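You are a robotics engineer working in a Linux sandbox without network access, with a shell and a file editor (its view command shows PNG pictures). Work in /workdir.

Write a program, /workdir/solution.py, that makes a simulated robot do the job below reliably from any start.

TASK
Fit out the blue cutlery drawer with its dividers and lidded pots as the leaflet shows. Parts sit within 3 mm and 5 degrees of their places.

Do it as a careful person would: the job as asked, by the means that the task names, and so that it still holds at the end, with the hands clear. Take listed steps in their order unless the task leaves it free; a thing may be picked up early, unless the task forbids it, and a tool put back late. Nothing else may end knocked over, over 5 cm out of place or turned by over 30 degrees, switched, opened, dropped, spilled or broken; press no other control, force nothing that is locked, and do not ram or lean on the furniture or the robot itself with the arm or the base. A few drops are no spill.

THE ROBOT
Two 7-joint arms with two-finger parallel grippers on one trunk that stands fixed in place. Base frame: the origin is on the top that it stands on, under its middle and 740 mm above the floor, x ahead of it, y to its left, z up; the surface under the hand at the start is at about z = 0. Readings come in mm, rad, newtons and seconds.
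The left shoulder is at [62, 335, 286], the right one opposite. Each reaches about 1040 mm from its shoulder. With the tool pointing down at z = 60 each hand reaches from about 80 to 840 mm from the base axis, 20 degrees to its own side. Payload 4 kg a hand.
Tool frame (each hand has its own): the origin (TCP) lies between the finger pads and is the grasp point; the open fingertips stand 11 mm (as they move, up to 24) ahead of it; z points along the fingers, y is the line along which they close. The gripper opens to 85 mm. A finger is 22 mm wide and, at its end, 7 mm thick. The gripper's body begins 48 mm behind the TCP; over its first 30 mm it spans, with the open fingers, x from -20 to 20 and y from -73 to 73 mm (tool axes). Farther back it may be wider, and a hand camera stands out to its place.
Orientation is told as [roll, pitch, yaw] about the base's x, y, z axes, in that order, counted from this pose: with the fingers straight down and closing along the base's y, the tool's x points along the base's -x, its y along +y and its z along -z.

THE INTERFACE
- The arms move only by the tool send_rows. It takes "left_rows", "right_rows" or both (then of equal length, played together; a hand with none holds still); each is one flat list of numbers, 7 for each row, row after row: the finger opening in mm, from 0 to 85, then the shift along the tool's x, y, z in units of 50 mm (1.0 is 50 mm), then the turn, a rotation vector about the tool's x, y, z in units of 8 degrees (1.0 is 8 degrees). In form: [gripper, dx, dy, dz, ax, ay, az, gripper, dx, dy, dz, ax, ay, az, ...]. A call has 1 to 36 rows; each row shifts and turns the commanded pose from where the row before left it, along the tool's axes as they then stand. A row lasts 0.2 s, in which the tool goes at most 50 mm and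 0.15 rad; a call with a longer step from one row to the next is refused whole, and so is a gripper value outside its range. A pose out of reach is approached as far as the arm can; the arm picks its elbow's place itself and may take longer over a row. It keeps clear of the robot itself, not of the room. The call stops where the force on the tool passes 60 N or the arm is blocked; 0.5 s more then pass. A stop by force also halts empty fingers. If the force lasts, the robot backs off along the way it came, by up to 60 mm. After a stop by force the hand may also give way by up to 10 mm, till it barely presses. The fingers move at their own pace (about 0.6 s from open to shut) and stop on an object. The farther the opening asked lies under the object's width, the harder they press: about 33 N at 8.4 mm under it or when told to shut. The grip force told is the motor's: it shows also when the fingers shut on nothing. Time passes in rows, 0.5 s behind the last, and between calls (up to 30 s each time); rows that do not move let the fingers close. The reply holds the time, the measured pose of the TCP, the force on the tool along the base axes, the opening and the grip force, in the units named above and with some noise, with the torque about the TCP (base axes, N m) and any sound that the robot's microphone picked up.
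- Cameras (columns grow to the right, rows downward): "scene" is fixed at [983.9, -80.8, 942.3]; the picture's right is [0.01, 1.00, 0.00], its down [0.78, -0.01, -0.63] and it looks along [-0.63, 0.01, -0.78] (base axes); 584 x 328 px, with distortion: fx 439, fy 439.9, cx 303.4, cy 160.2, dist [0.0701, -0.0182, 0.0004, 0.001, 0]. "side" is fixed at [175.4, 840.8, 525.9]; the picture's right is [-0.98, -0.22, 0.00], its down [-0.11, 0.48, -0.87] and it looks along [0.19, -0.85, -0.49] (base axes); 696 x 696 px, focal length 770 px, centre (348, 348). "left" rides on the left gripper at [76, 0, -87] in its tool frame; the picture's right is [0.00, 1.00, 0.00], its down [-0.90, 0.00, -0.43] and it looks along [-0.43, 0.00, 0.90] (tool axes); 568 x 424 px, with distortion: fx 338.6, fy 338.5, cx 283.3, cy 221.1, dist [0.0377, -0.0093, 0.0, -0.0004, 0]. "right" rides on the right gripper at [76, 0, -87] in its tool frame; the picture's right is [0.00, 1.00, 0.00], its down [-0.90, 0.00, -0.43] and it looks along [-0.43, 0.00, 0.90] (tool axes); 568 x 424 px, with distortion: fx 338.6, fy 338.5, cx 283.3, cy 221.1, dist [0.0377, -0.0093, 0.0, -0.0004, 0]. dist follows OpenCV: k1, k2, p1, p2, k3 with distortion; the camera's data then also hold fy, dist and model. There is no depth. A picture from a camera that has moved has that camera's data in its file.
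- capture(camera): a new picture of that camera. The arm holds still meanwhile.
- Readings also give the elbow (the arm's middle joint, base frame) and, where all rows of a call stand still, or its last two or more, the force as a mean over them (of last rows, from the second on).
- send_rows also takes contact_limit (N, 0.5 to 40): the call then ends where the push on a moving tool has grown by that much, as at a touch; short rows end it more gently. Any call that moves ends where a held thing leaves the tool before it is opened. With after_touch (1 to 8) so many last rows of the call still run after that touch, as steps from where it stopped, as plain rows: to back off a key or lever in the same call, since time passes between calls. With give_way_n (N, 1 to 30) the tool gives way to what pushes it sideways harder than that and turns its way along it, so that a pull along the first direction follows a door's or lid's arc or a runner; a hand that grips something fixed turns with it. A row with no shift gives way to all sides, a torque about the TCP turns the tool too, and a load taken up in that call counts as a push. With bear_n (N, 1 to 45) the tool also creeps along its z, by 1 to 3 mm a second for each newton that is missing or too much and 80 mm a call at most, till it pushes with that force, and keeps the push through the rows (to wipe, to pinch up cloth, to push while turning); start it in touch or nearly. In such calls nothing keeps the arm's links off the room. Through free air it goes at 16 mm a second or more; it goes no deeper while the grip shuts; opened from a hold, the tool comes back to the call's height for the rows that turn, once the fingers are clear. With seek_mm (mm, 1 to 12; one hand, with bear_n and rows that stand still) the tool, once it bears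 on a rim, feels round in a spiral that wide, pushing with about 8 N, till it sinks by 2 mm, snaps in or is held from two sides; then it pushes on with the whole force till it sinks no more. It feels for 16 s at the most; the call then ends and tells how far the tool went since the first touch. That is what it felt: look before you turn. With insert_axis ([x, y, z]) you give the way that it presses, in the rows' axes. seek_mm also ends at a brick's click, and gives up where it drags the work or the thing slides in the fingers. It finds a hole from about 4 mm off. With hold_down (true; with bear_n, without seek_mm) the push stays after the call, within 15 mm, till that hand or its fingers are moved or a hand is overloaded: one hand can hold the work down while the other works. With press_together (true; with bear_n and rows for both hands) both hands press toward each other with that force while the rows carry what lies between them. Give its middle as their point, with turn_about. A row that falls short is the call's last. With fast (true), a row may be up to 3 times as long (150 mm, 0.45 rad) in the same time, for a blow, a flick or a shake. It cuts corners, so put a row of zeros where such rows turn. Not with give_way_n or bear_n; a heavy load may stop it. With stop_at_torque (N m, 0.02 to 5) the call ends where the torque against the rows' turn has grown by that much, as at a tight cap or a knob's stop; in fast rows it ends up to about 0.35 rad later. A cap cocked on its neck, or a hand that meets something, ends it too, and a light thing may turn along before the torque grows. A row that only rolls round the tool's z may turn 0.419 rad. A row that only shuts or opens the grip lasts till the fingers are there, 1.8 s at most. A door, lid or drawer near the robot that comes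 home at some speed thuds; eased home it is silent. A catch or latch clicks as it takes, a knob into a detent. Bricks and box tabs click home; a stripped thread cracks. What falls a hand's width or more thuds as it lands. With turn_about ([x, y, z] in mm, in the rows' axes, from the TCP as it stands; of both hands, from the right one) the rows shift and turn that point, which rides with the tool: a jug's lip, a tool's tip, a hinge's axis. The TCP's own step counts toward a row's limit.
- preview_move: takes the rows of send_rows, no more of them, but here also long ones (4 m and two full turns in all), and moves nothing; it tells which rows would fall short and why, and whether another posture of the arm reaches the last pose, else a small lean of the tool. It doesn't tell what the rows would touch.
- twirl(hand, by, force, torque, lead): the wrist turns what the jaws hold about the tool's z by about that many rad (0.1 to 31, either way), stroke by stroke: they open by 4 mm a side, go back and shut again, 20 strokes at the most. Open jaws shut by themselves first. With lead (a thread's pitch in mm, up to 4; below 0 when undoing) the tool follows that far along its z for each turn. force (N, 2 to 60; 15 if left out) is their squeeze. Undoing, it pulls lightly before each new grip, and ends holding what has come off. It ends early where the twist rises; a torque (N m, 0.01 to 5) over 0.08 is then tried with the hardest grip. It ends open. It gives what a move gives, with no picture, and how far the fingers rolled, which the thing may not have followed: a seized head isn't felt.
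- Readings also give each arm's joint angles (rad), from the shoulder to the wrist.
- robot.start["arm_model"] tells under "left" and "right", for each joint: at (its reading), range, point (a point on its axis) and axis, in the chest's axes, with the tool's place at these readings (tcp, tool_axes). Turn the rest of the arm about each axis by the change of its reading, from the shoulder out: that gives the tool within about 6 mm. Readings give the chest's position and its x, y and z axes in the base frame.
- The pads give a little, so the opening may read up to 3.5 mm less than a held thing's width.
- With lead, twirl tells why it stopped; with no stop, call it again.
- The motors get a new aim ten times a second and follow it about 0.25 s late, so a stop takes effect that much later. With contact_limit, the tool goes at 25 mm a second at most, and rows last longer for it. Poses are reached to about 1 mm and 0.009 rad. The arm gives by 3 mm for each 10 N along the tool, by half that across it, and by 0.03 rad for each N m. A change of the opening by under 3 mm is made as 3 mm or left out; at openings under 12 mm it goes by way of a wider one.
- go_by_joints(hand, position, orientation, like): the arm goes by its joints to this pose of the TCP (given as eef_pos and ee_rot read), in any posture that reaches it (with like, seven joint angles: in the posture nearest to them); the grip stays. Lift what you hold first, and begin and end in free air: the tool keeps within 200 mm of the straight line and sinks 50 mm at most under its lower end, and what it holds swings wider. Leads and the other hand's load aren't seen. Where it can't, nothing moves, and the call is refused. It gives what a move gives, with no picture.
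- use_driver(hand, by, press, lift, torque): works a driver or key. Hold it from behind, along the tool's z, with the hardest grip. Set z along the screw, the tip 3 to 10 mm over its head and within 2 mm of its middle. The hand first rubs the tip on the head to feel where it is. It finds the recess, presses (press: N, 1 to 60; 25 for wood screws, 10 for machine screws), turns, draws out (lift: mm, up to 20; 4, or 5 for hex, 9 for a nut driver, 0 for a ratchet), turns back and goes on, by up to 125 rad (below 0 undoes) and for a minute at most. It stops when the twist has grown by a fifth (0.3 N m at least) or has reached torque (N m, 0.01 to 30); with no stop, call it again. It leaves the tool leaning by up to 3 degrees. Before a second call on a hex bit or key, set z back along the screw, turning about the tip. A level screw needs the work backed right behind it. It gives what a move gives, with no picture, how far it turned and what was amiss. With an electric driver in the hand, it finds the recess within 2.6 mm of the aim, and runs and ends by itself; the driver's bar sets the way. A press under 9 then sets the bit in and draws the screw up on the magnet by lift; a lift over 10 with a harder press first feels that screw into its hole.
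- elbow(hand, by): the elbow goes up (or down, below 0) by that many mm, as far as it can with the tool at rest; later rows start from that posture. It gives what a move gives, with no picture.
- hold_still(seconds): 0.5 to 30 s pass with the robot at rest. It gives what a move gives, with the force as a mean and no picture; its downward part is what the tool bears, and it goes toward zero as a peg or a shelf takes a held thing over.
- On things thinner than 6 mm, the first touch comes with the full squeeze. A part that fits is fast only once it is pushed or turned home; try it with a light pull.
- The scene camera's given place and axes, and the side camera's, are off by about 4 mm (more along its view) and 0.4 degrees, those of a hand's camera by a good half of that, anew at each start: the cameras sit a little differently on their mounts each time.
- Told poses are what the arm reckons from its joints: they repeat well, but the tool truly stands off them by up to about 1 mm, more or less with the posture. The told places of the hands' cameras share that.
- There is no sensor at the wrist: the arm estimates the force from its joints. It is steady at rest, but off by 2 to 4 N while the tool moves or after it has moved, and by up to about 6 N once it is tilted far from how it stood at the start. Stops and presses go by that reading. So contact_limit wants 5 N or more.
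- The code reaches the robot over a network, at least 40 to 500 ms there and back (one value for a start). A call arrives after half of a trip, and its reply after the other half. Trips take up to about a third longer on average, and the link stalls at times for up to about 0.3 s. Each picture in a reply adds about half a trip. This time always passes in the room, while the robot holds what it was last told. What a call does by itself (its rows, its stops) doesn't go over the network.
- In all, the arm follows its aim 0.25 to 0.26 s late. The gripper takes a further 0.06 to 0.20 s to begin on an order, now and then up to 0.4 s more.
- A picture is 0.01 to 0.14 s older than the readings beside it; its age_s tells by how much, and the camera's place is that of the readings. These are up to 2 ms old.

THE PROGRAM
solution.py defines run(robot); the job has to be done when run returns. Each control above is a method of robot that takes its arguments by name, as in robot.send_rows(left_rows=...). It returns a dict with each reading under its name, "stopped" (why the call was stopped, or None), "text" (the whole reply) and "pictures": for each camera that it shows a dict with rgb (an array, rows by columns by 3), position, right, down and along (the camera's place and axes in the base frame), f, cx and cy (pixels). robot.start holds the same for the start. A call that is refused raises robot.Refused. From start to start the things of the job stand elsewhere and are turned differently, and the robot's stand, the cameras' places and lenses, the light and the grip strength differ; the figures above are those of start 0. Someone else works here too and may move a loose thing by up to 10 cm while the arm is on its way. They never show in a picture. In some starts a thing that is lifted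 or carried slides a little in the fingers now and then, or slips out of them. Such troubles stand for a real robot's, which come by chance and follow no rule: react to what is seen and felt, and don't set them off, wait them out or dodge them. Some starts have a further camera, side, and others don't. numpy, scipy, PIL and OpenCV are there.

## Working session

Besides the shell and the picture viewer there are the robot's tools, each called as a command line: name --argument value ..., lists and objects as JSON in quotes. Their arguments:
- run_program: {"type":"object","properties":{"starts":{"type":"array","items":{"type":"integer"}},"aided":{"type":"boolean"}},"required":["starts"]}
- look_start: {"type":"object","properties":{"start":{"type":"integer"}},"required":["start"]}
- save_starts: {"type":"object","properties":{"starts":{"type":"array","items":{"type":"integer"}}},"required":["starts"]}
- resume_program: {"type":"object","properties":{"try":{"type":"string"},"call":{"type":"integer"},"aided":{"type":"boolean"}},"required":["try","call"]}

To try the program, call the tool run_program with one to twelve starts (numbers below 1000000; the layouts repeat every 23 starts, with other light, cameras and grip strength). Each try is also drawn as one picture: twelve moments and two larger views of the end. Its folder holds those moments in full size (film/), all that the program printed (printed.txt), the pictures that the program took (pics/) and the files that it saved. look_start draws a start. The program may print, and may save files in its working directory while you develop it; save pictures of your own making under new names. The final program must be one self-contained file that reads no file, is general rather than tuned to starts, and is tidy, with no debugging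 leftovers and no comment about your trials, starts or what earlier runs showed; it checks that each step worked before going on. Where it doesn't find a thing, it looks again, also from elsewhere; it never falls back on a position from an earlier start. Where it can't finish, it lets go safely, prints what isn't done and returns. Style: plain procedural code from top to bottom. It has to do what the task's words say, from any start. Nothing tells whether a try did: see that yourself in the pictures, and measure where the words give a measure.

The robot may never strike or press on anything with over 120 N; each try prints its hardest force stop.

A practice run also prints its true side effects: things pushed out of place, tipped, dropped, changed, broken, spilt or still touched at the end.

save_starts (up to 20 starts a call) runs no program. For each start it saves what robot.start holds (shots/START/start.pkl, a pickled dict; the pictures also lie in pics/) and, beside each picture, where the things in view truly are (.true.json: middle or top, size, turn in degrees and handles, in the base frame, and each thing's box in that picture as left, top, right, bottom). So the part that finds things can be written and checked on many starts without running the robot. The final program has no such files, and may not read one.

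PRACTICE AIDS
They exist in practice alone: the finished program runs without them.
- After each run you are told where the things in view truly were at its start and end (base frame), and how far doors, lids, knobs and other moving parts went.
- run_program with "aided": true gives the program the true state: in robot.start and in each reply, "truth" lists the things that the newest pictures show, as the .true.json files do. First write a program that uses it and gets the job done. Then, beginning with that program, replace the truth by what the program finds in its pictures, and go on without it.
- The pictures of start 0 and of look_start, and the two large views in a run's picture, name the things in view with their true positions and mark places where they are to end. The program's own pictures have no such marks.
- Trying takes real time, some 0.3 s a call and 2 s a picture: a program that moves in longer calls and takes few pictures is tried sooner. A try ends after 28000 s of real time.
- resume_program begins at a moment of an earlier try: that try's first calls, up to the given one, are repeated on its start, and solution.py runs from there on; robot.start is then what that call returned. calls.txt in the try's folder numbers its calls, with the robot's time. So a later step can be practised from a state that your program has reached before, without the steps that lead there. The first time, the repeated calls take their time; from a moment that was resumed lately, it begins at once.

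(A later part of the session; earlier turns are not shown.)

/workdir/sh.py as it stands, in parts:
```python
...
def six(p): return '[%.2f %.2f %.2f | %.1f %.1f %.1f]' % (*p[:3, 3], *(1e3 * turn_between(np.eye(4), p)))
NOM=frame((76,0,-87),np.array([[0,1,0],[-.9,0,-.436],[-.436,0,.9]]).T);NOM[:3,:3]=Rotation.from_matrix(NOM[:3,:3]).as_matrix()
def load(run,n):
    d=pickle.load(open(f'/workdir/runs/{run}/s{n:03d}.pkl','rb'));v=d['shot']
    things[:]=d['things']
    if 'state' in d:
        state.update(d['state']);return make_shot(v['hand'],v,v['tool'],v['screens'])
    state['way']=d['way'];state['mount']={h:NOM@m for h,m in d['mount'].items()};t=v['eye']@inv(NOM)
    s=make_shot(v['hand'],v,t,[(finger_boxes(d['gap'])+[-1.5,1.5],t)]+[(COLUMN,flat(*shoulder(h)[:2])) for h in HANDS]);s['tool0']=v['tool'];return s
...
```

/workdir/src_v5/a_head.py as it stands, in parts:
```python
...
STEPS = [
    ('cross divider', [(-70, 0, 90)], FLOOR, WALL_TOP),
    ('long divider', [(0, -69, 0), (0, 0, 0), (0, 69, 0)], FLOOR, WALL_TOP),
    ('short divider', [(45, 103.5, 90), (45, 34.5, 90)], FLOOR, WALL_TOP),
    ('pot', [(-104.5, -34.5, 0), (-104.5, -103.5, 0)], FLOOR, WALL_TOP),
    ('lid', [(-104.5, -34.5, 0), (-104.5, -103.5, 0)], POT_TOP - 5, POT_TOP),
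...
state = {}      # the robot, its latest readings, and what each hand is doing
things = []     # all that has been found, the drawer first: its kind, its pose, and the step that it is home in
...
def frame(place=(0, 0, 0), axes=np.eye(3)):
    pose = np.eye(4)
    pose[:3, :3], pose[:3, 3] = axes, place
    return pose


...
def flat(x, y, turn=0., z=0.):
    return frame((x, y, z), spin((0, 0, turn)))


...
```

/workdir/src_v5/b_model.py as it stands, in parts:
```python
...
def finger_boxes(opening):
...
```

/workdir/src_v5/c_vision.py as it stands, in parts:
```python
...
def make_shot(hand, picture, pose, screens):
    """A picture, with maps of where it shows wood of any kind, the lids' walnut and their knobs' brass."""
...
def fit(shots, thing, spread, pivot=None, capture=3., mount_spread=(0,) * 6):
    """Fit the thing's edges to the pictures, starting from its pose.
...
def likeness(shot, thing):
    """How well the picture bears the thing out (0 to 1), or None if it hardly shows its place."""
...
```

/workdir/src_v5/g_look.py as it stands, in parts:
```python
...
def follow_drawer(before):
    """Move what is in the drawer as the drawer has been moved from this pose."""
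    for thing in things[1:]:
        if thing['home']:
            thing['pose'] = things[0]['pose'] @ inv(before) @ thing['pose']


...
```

View /workdir/pics/last026.png

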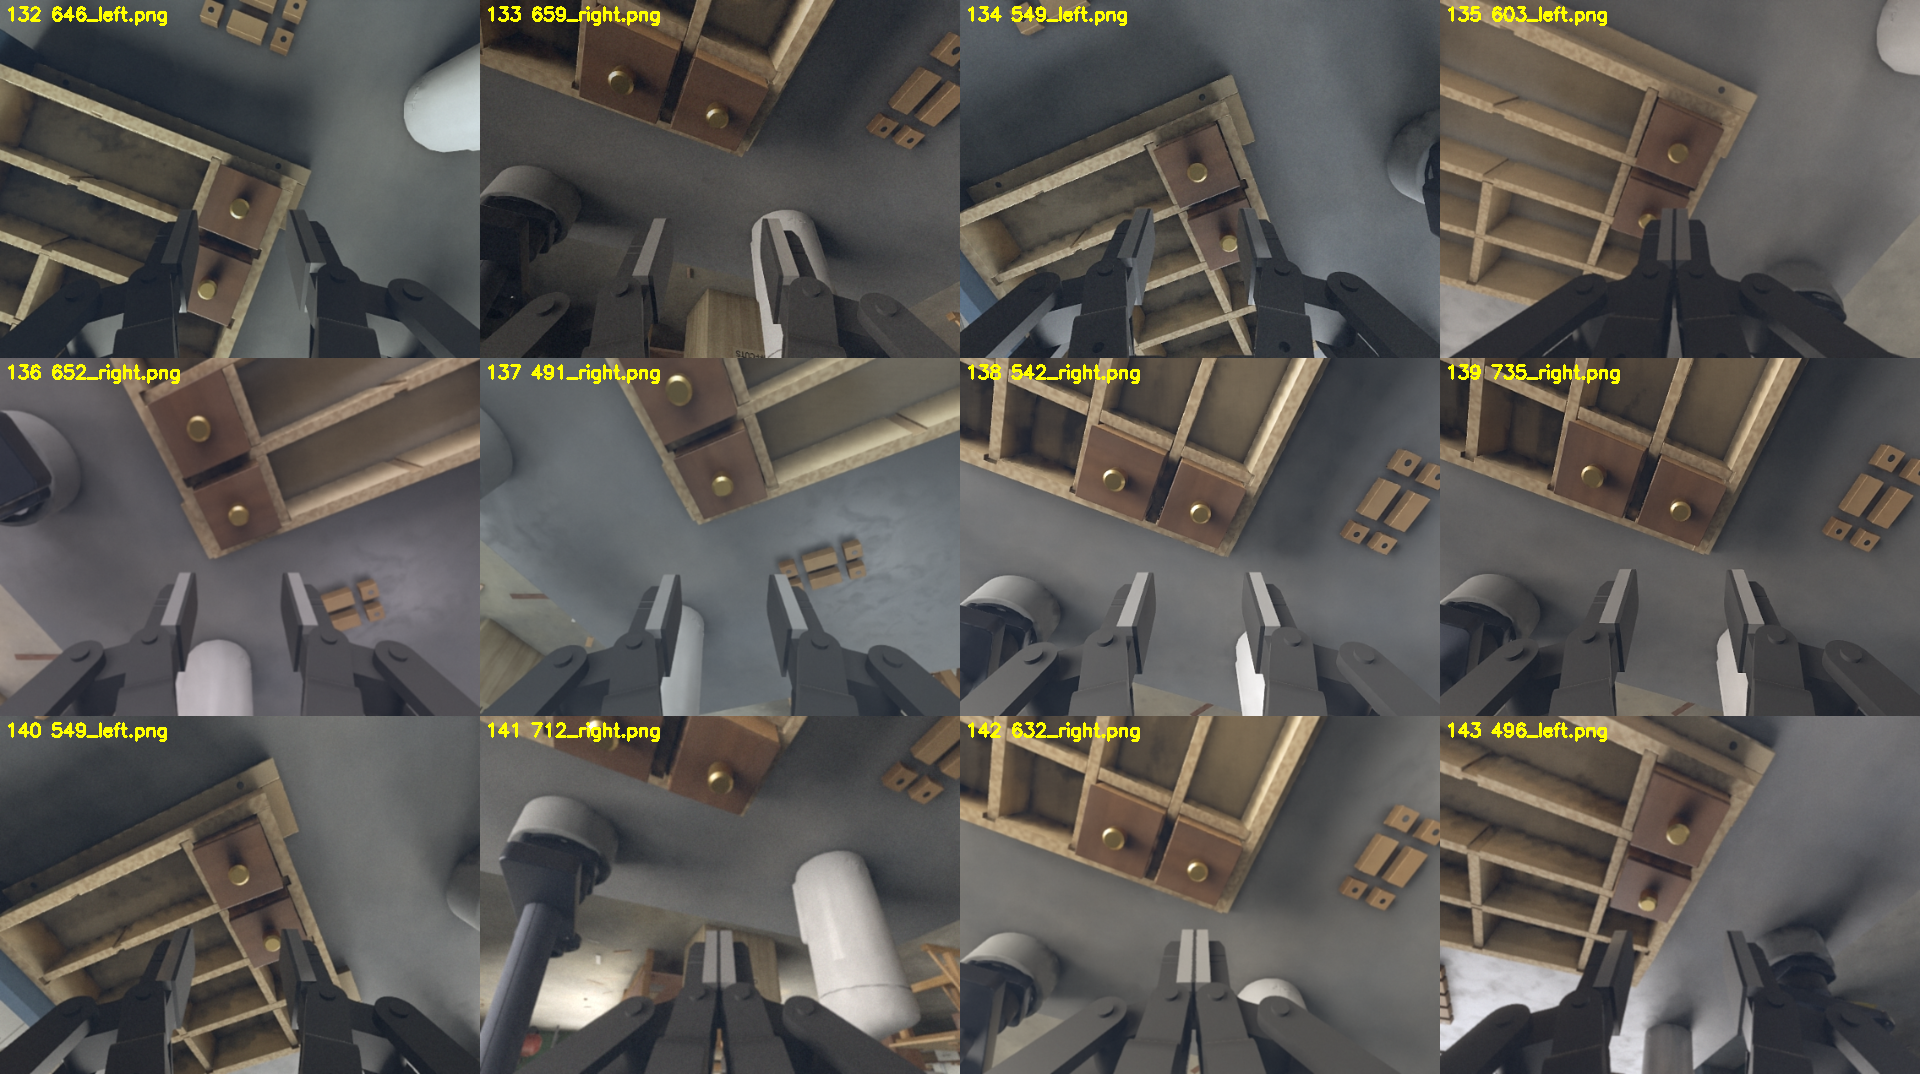

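```bash
cd /workdir && cat runs/026_start133/pics/659_right.json && cat > t50.py <<'EOF'
from sh import *
import json
def shot_of(f):
    j=json.load(open(f[:-4]+'.json'));p=dict(j,rgb=cv2.imread(f)[:,:,::-1])
    A=Rotation.from_matrix(np.array([j['right'],j['down'],j['along']]).T).as_matrix()
    state['mount']={'right':NOM,'left':NOM};t=frame(j['position'],A)@inv(NOM)
    return make_shot('right',p,t,[(finger_boxes(40)+[-1.5,1.5],t)])
fs=[f for f in sorted(glob.glob('runs/026_start133/pics/*_right.png'))]
for f in fs[-8:]:
    s=shot_of(f);things.clear()
    d=dict(kind='drawer',pose=flat(340,-50),home=True);things.append(d)
    for kind,places,h,_ in STEPS:
        for x,y,t in places: things.append(dict(kind=kind,pose=d['pose']@flat(x,y,np.radians(t),h),home=True))
    b=d['pose'];d['pose']=fit([s],d,(4,4,4,.007,.007,.007),capture=6)[0];follow_drawer(b)
    out=[]
    for th in things[-2:]:
        m=th['pose'];th['pose']=fit([s],th,(2,2,0,0,0,.03))[0];out.append((six(inv(m)@th['pose']),round(float(likeness(s,th) or -1),2)))
    print(f[-13:],'drawer %.2f'%(likeness(s,d) or -1),out)
EOF
python t50.py
python - <<'EOF'
import glob,re
for d in sorted(glob.glob('/workdir/runs/026_*')):
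    L=[l.split() for l in open(d+'/calls.txt') if l[0].isdigit()]
    print(d[-3:],[(L[i][0],round(float(L[i+1][1])-float(L[i][1]))) for i in range(78,len(L)-1) if L[i][3]=='capture' and float(L[i+1][1])-float(L[i][1])>12])
EOF
```

```text
{"position": [329.0, -113.8, 279.4], "right": [0.3857, -0.9226, 0.0026], "down": [-0.6947, -0.2886, 0.6589], "along": [-0.6072, -0.2559, -0.7523], "f": 338.6, "cx": 283.3, "cy": 221.1, "fy": 338.5, "dist": [0.0377, -0.0093, 0.0, -0.0004, 0], "model": "radial", "age_s": 0.032}624_right.png drawer 0.89 [('[0.44 0.19 0.00 | -0.0 0.0 1.9]', 0.84), ('[1.41 1.26 0.00 | -0.0 -0.0 -9.1]', 0.26)]
628_right.png drawer 0.91 [('[0.38 -0.48 0.00 | 0.0 0.0 0.6]', 0.97), ('[-3.60 2.02 0.00 | 0.0 0.0 -4.9]', 0.08)]
632_right.png drawer -1.00 [('[0.00 0.00 0.00 | 0.0 0.0 0.0]', -1.0), ('[0.00 0.00 0.00 | 0.0 0.0 0.0]', -1.0)]
639_right.png drawer -1.00 [('[0.00 0.00 0.00 | 0.0 0.0 0.0]', -1.0), ('[0.00 0.00 0.00 | 0.0 0.0 0.0]', -1.0)]
642_right.png drawer -1.00 [('[0.00 0.00 0.00 | 0.0 0.0 0.0]', -1.0), ('[0.00 0.00 0.00 | 0.0 0.0 0.0]', -1.0)]
648_right.png drawer 0.70 [('[-0.06 0.76 0.00 | -0.0 -0.0 12.3]', 0.95), ('[-2.15 1.77 0.00 | -0.0 -0.0 61.7]', 0.23)]
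650_right.png drawer 0.83 [('[-0.09 0.40 0.00 | 0.0 0.0 12.9]', 0.92), ('[0.22 1.35 0.00 | 0.0 0.0 85.1]', 0.33)]
659_right.png drawer 0.83 [('[0.24 -0.14 0.00 | 0.0 0.0 -1.2]', 0.9), ('[1.30 1.30 0.00 | 0.0 0.0 5.2]', 0.92)]
132 [('444', 15), ('563', 14)]
133 [('133', 14), ('464', 14)]
134 []
135 [('539', 15)]
136 [('214', 18), ('255', 13)]
137 []
138 [('460', 13)]
139 [('550', 13), ('647', 14)]
140 [('464', 13)]
141 [('427', 13), ('499', 19), ('614', 12)]
142 [('430', 16), ('508', 14)]
143 []
```

```bash
cd /workdir && cat > t51.py <<'EOF'
import glob,cv2,numpy as np
# every search for a part: four far views, then four close ones; show the second close one
ims=[]
for d in sorted(glob.glob('/workdir/runs/026_*')):
    L=[l.split() for l in open(d+'/calls.txt') if l[0].isdigit()]
    caps=[i for i,l in enumerate(L) if l[3]=='capture']
    P=[p for p in sorted(glob.glob(d+'/pics/*.png')) if not p.split('/')[-1].startswith('000')]
    hits=[];k=21
    runs=[]
    while k<len(caps)-7:
        if all(caps[k+j+1]-caps[k+j]<=6 for j in range(7)) and all(L[caps[k+j]-2][3] in('go_by_joints','send_rows') for j in range(8)):
            runs.append(k);k+=8
        else:k+=1
    print(d[-3:],len(caps),len(P),[(L[caps[k]][0],L[caps[k]][1]) for k in runs])
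    for k in runs:
        im=cv2.resize(cv2.imread(P[k+6]),(384,286));cv2.putText(im,d[-3:]+' call '+L[caps[k]][0],(5,20),0,.6,(0,255,255),2);ims.append(im)
ims+=[ims[0]*0]*(-len(ims)%5)
cv2.imwrite('/workdir/pics/retries026.png',np.vstack([np.hstack(ims[i:i+5]) for i in range(0,len(ims),5)]))
EOF
python t51.py
```

```text
132 121 121 [('415', '651.9'), ('533', '862.5')]
133 122 122 [('109', '222.8'), ('435', '821.9')]
134 103 103 [('215', '336.3')]
135 112 112 [('184', '340.1')]
136 118 118 [('185', '336.2'), ('226', '443.6')]
137 91 91 []
138 102 102 [('426', '651.5')]
139 137 137 [('218', '371.4'), ('427', '763.0'), ('521', '946.5'), ('618', '1127.8')]
140 102 102 [('430', '824.8')]
141 133 133 [('398', '727.0'), ('469', '897.5'), ('589', '1150.6')]
142 118 118 [('401', '704.3'), ('479', '867.5')]
143 91 91 []
```

View /workdir/pics/retries026.png

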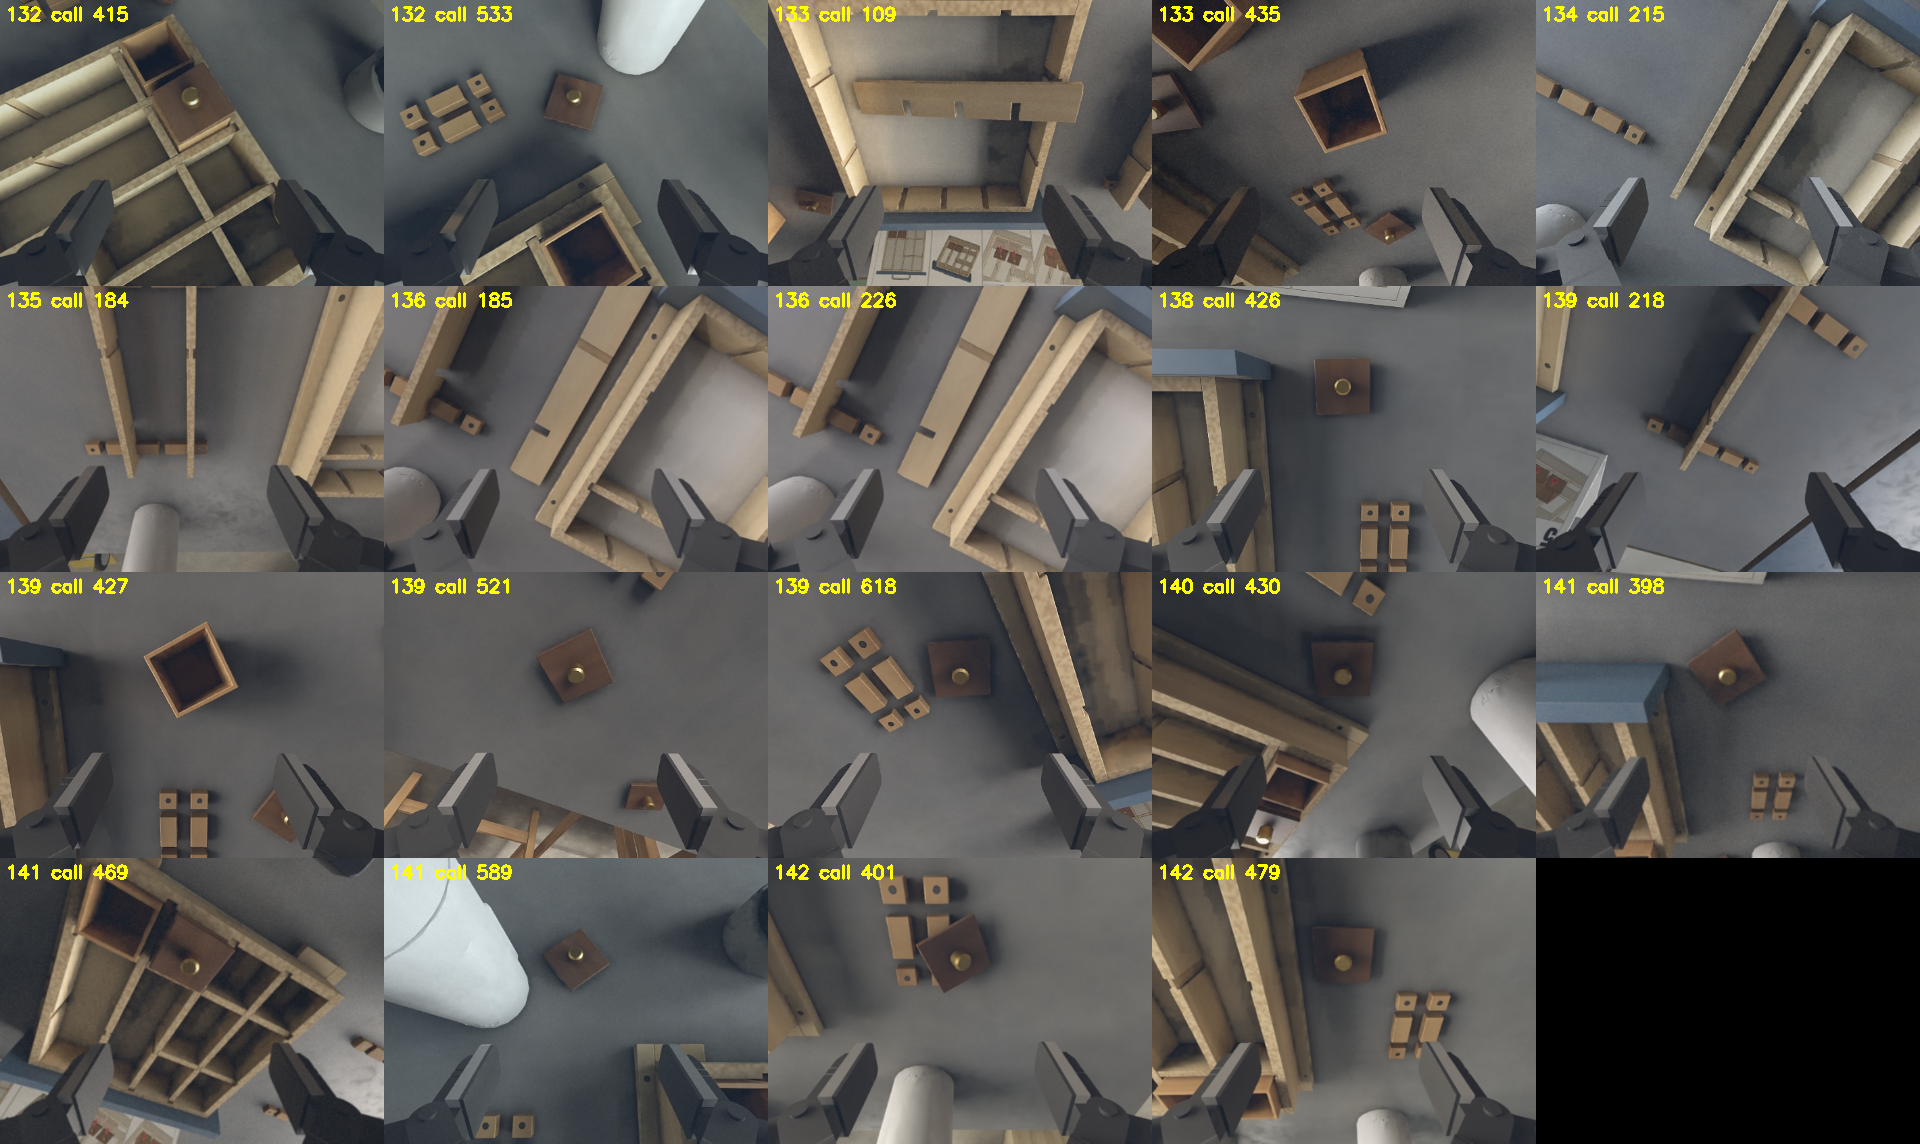

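```bash
cd /workdir && cmp solution.py runs/026_start143/solution.py && echo same && cat runs/026_*/printed.txt | sort | uniq -c && python - <<'EOF'
import glob,cv2,numpy as np
d='runs/026_start135'
L=[l.split() for l in open(d+'/calls.txt') if l[0].isdigit()]
caps=[l for l in L if l[3]=='capture']
P=[p for p in sorted(glob.glob(d+'/pics/*.png')) if not p.split('/')[-1].startswith('000')]
ims=[]
for l,p in list(zip(caps,P))[-14:]:
    im=cv2.resize(cv2.imread(p),(340,254));cv2.putText(im,'call '+l[0],(5,20),0,.6,(0,255,255),2);ims.append(im)
ims+=[ims[0]*0]*(-len(ims)%5)
cv2.imwrite('pics/retry135.png',np.vstack([np.hstack(ims[i:i+5]) for i in range(0,len(ims),5)]))
EOF
```

```text
same
      1 Beginning anew, as the fingers met something on their way to the pot
      7 Beginning anew, as the hand was stopped on its way
      1 Beginning anew, as the lid could not be lifted
      2 Beginning anew, as the lid is not down in its place
      2 Beginning anew, as the lid is not where it was
      3 Beginning anew, as the lid sits askew in the fingers
      2 Beginning anew, as the long divider could not be lifted
      1 Beginning anew, as the pot could not be lifted
     12 The drawer is fitted out.
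```

View /workdir/pics/retry135.png

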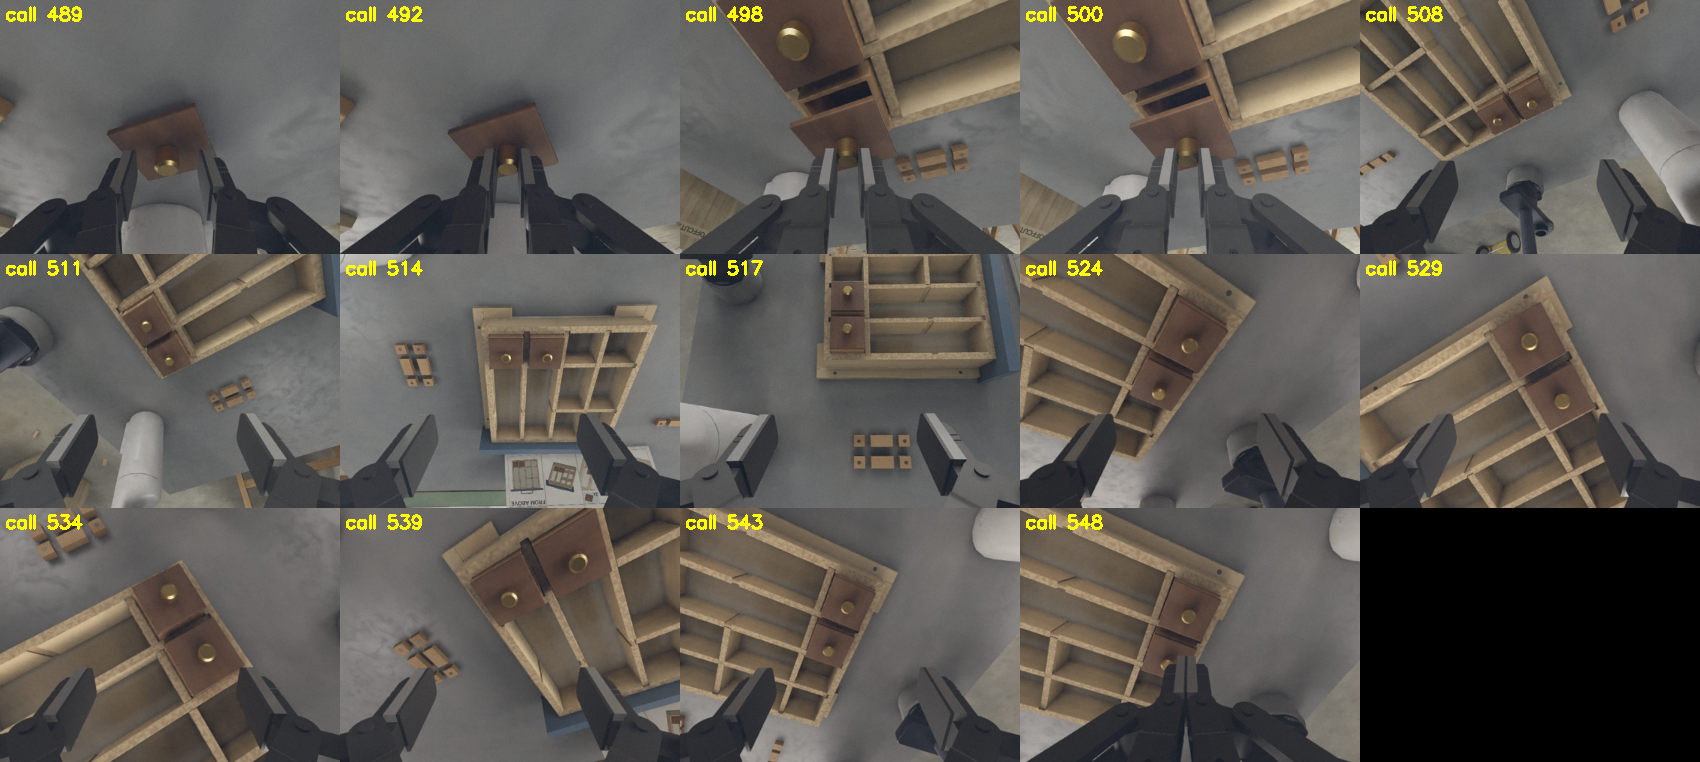

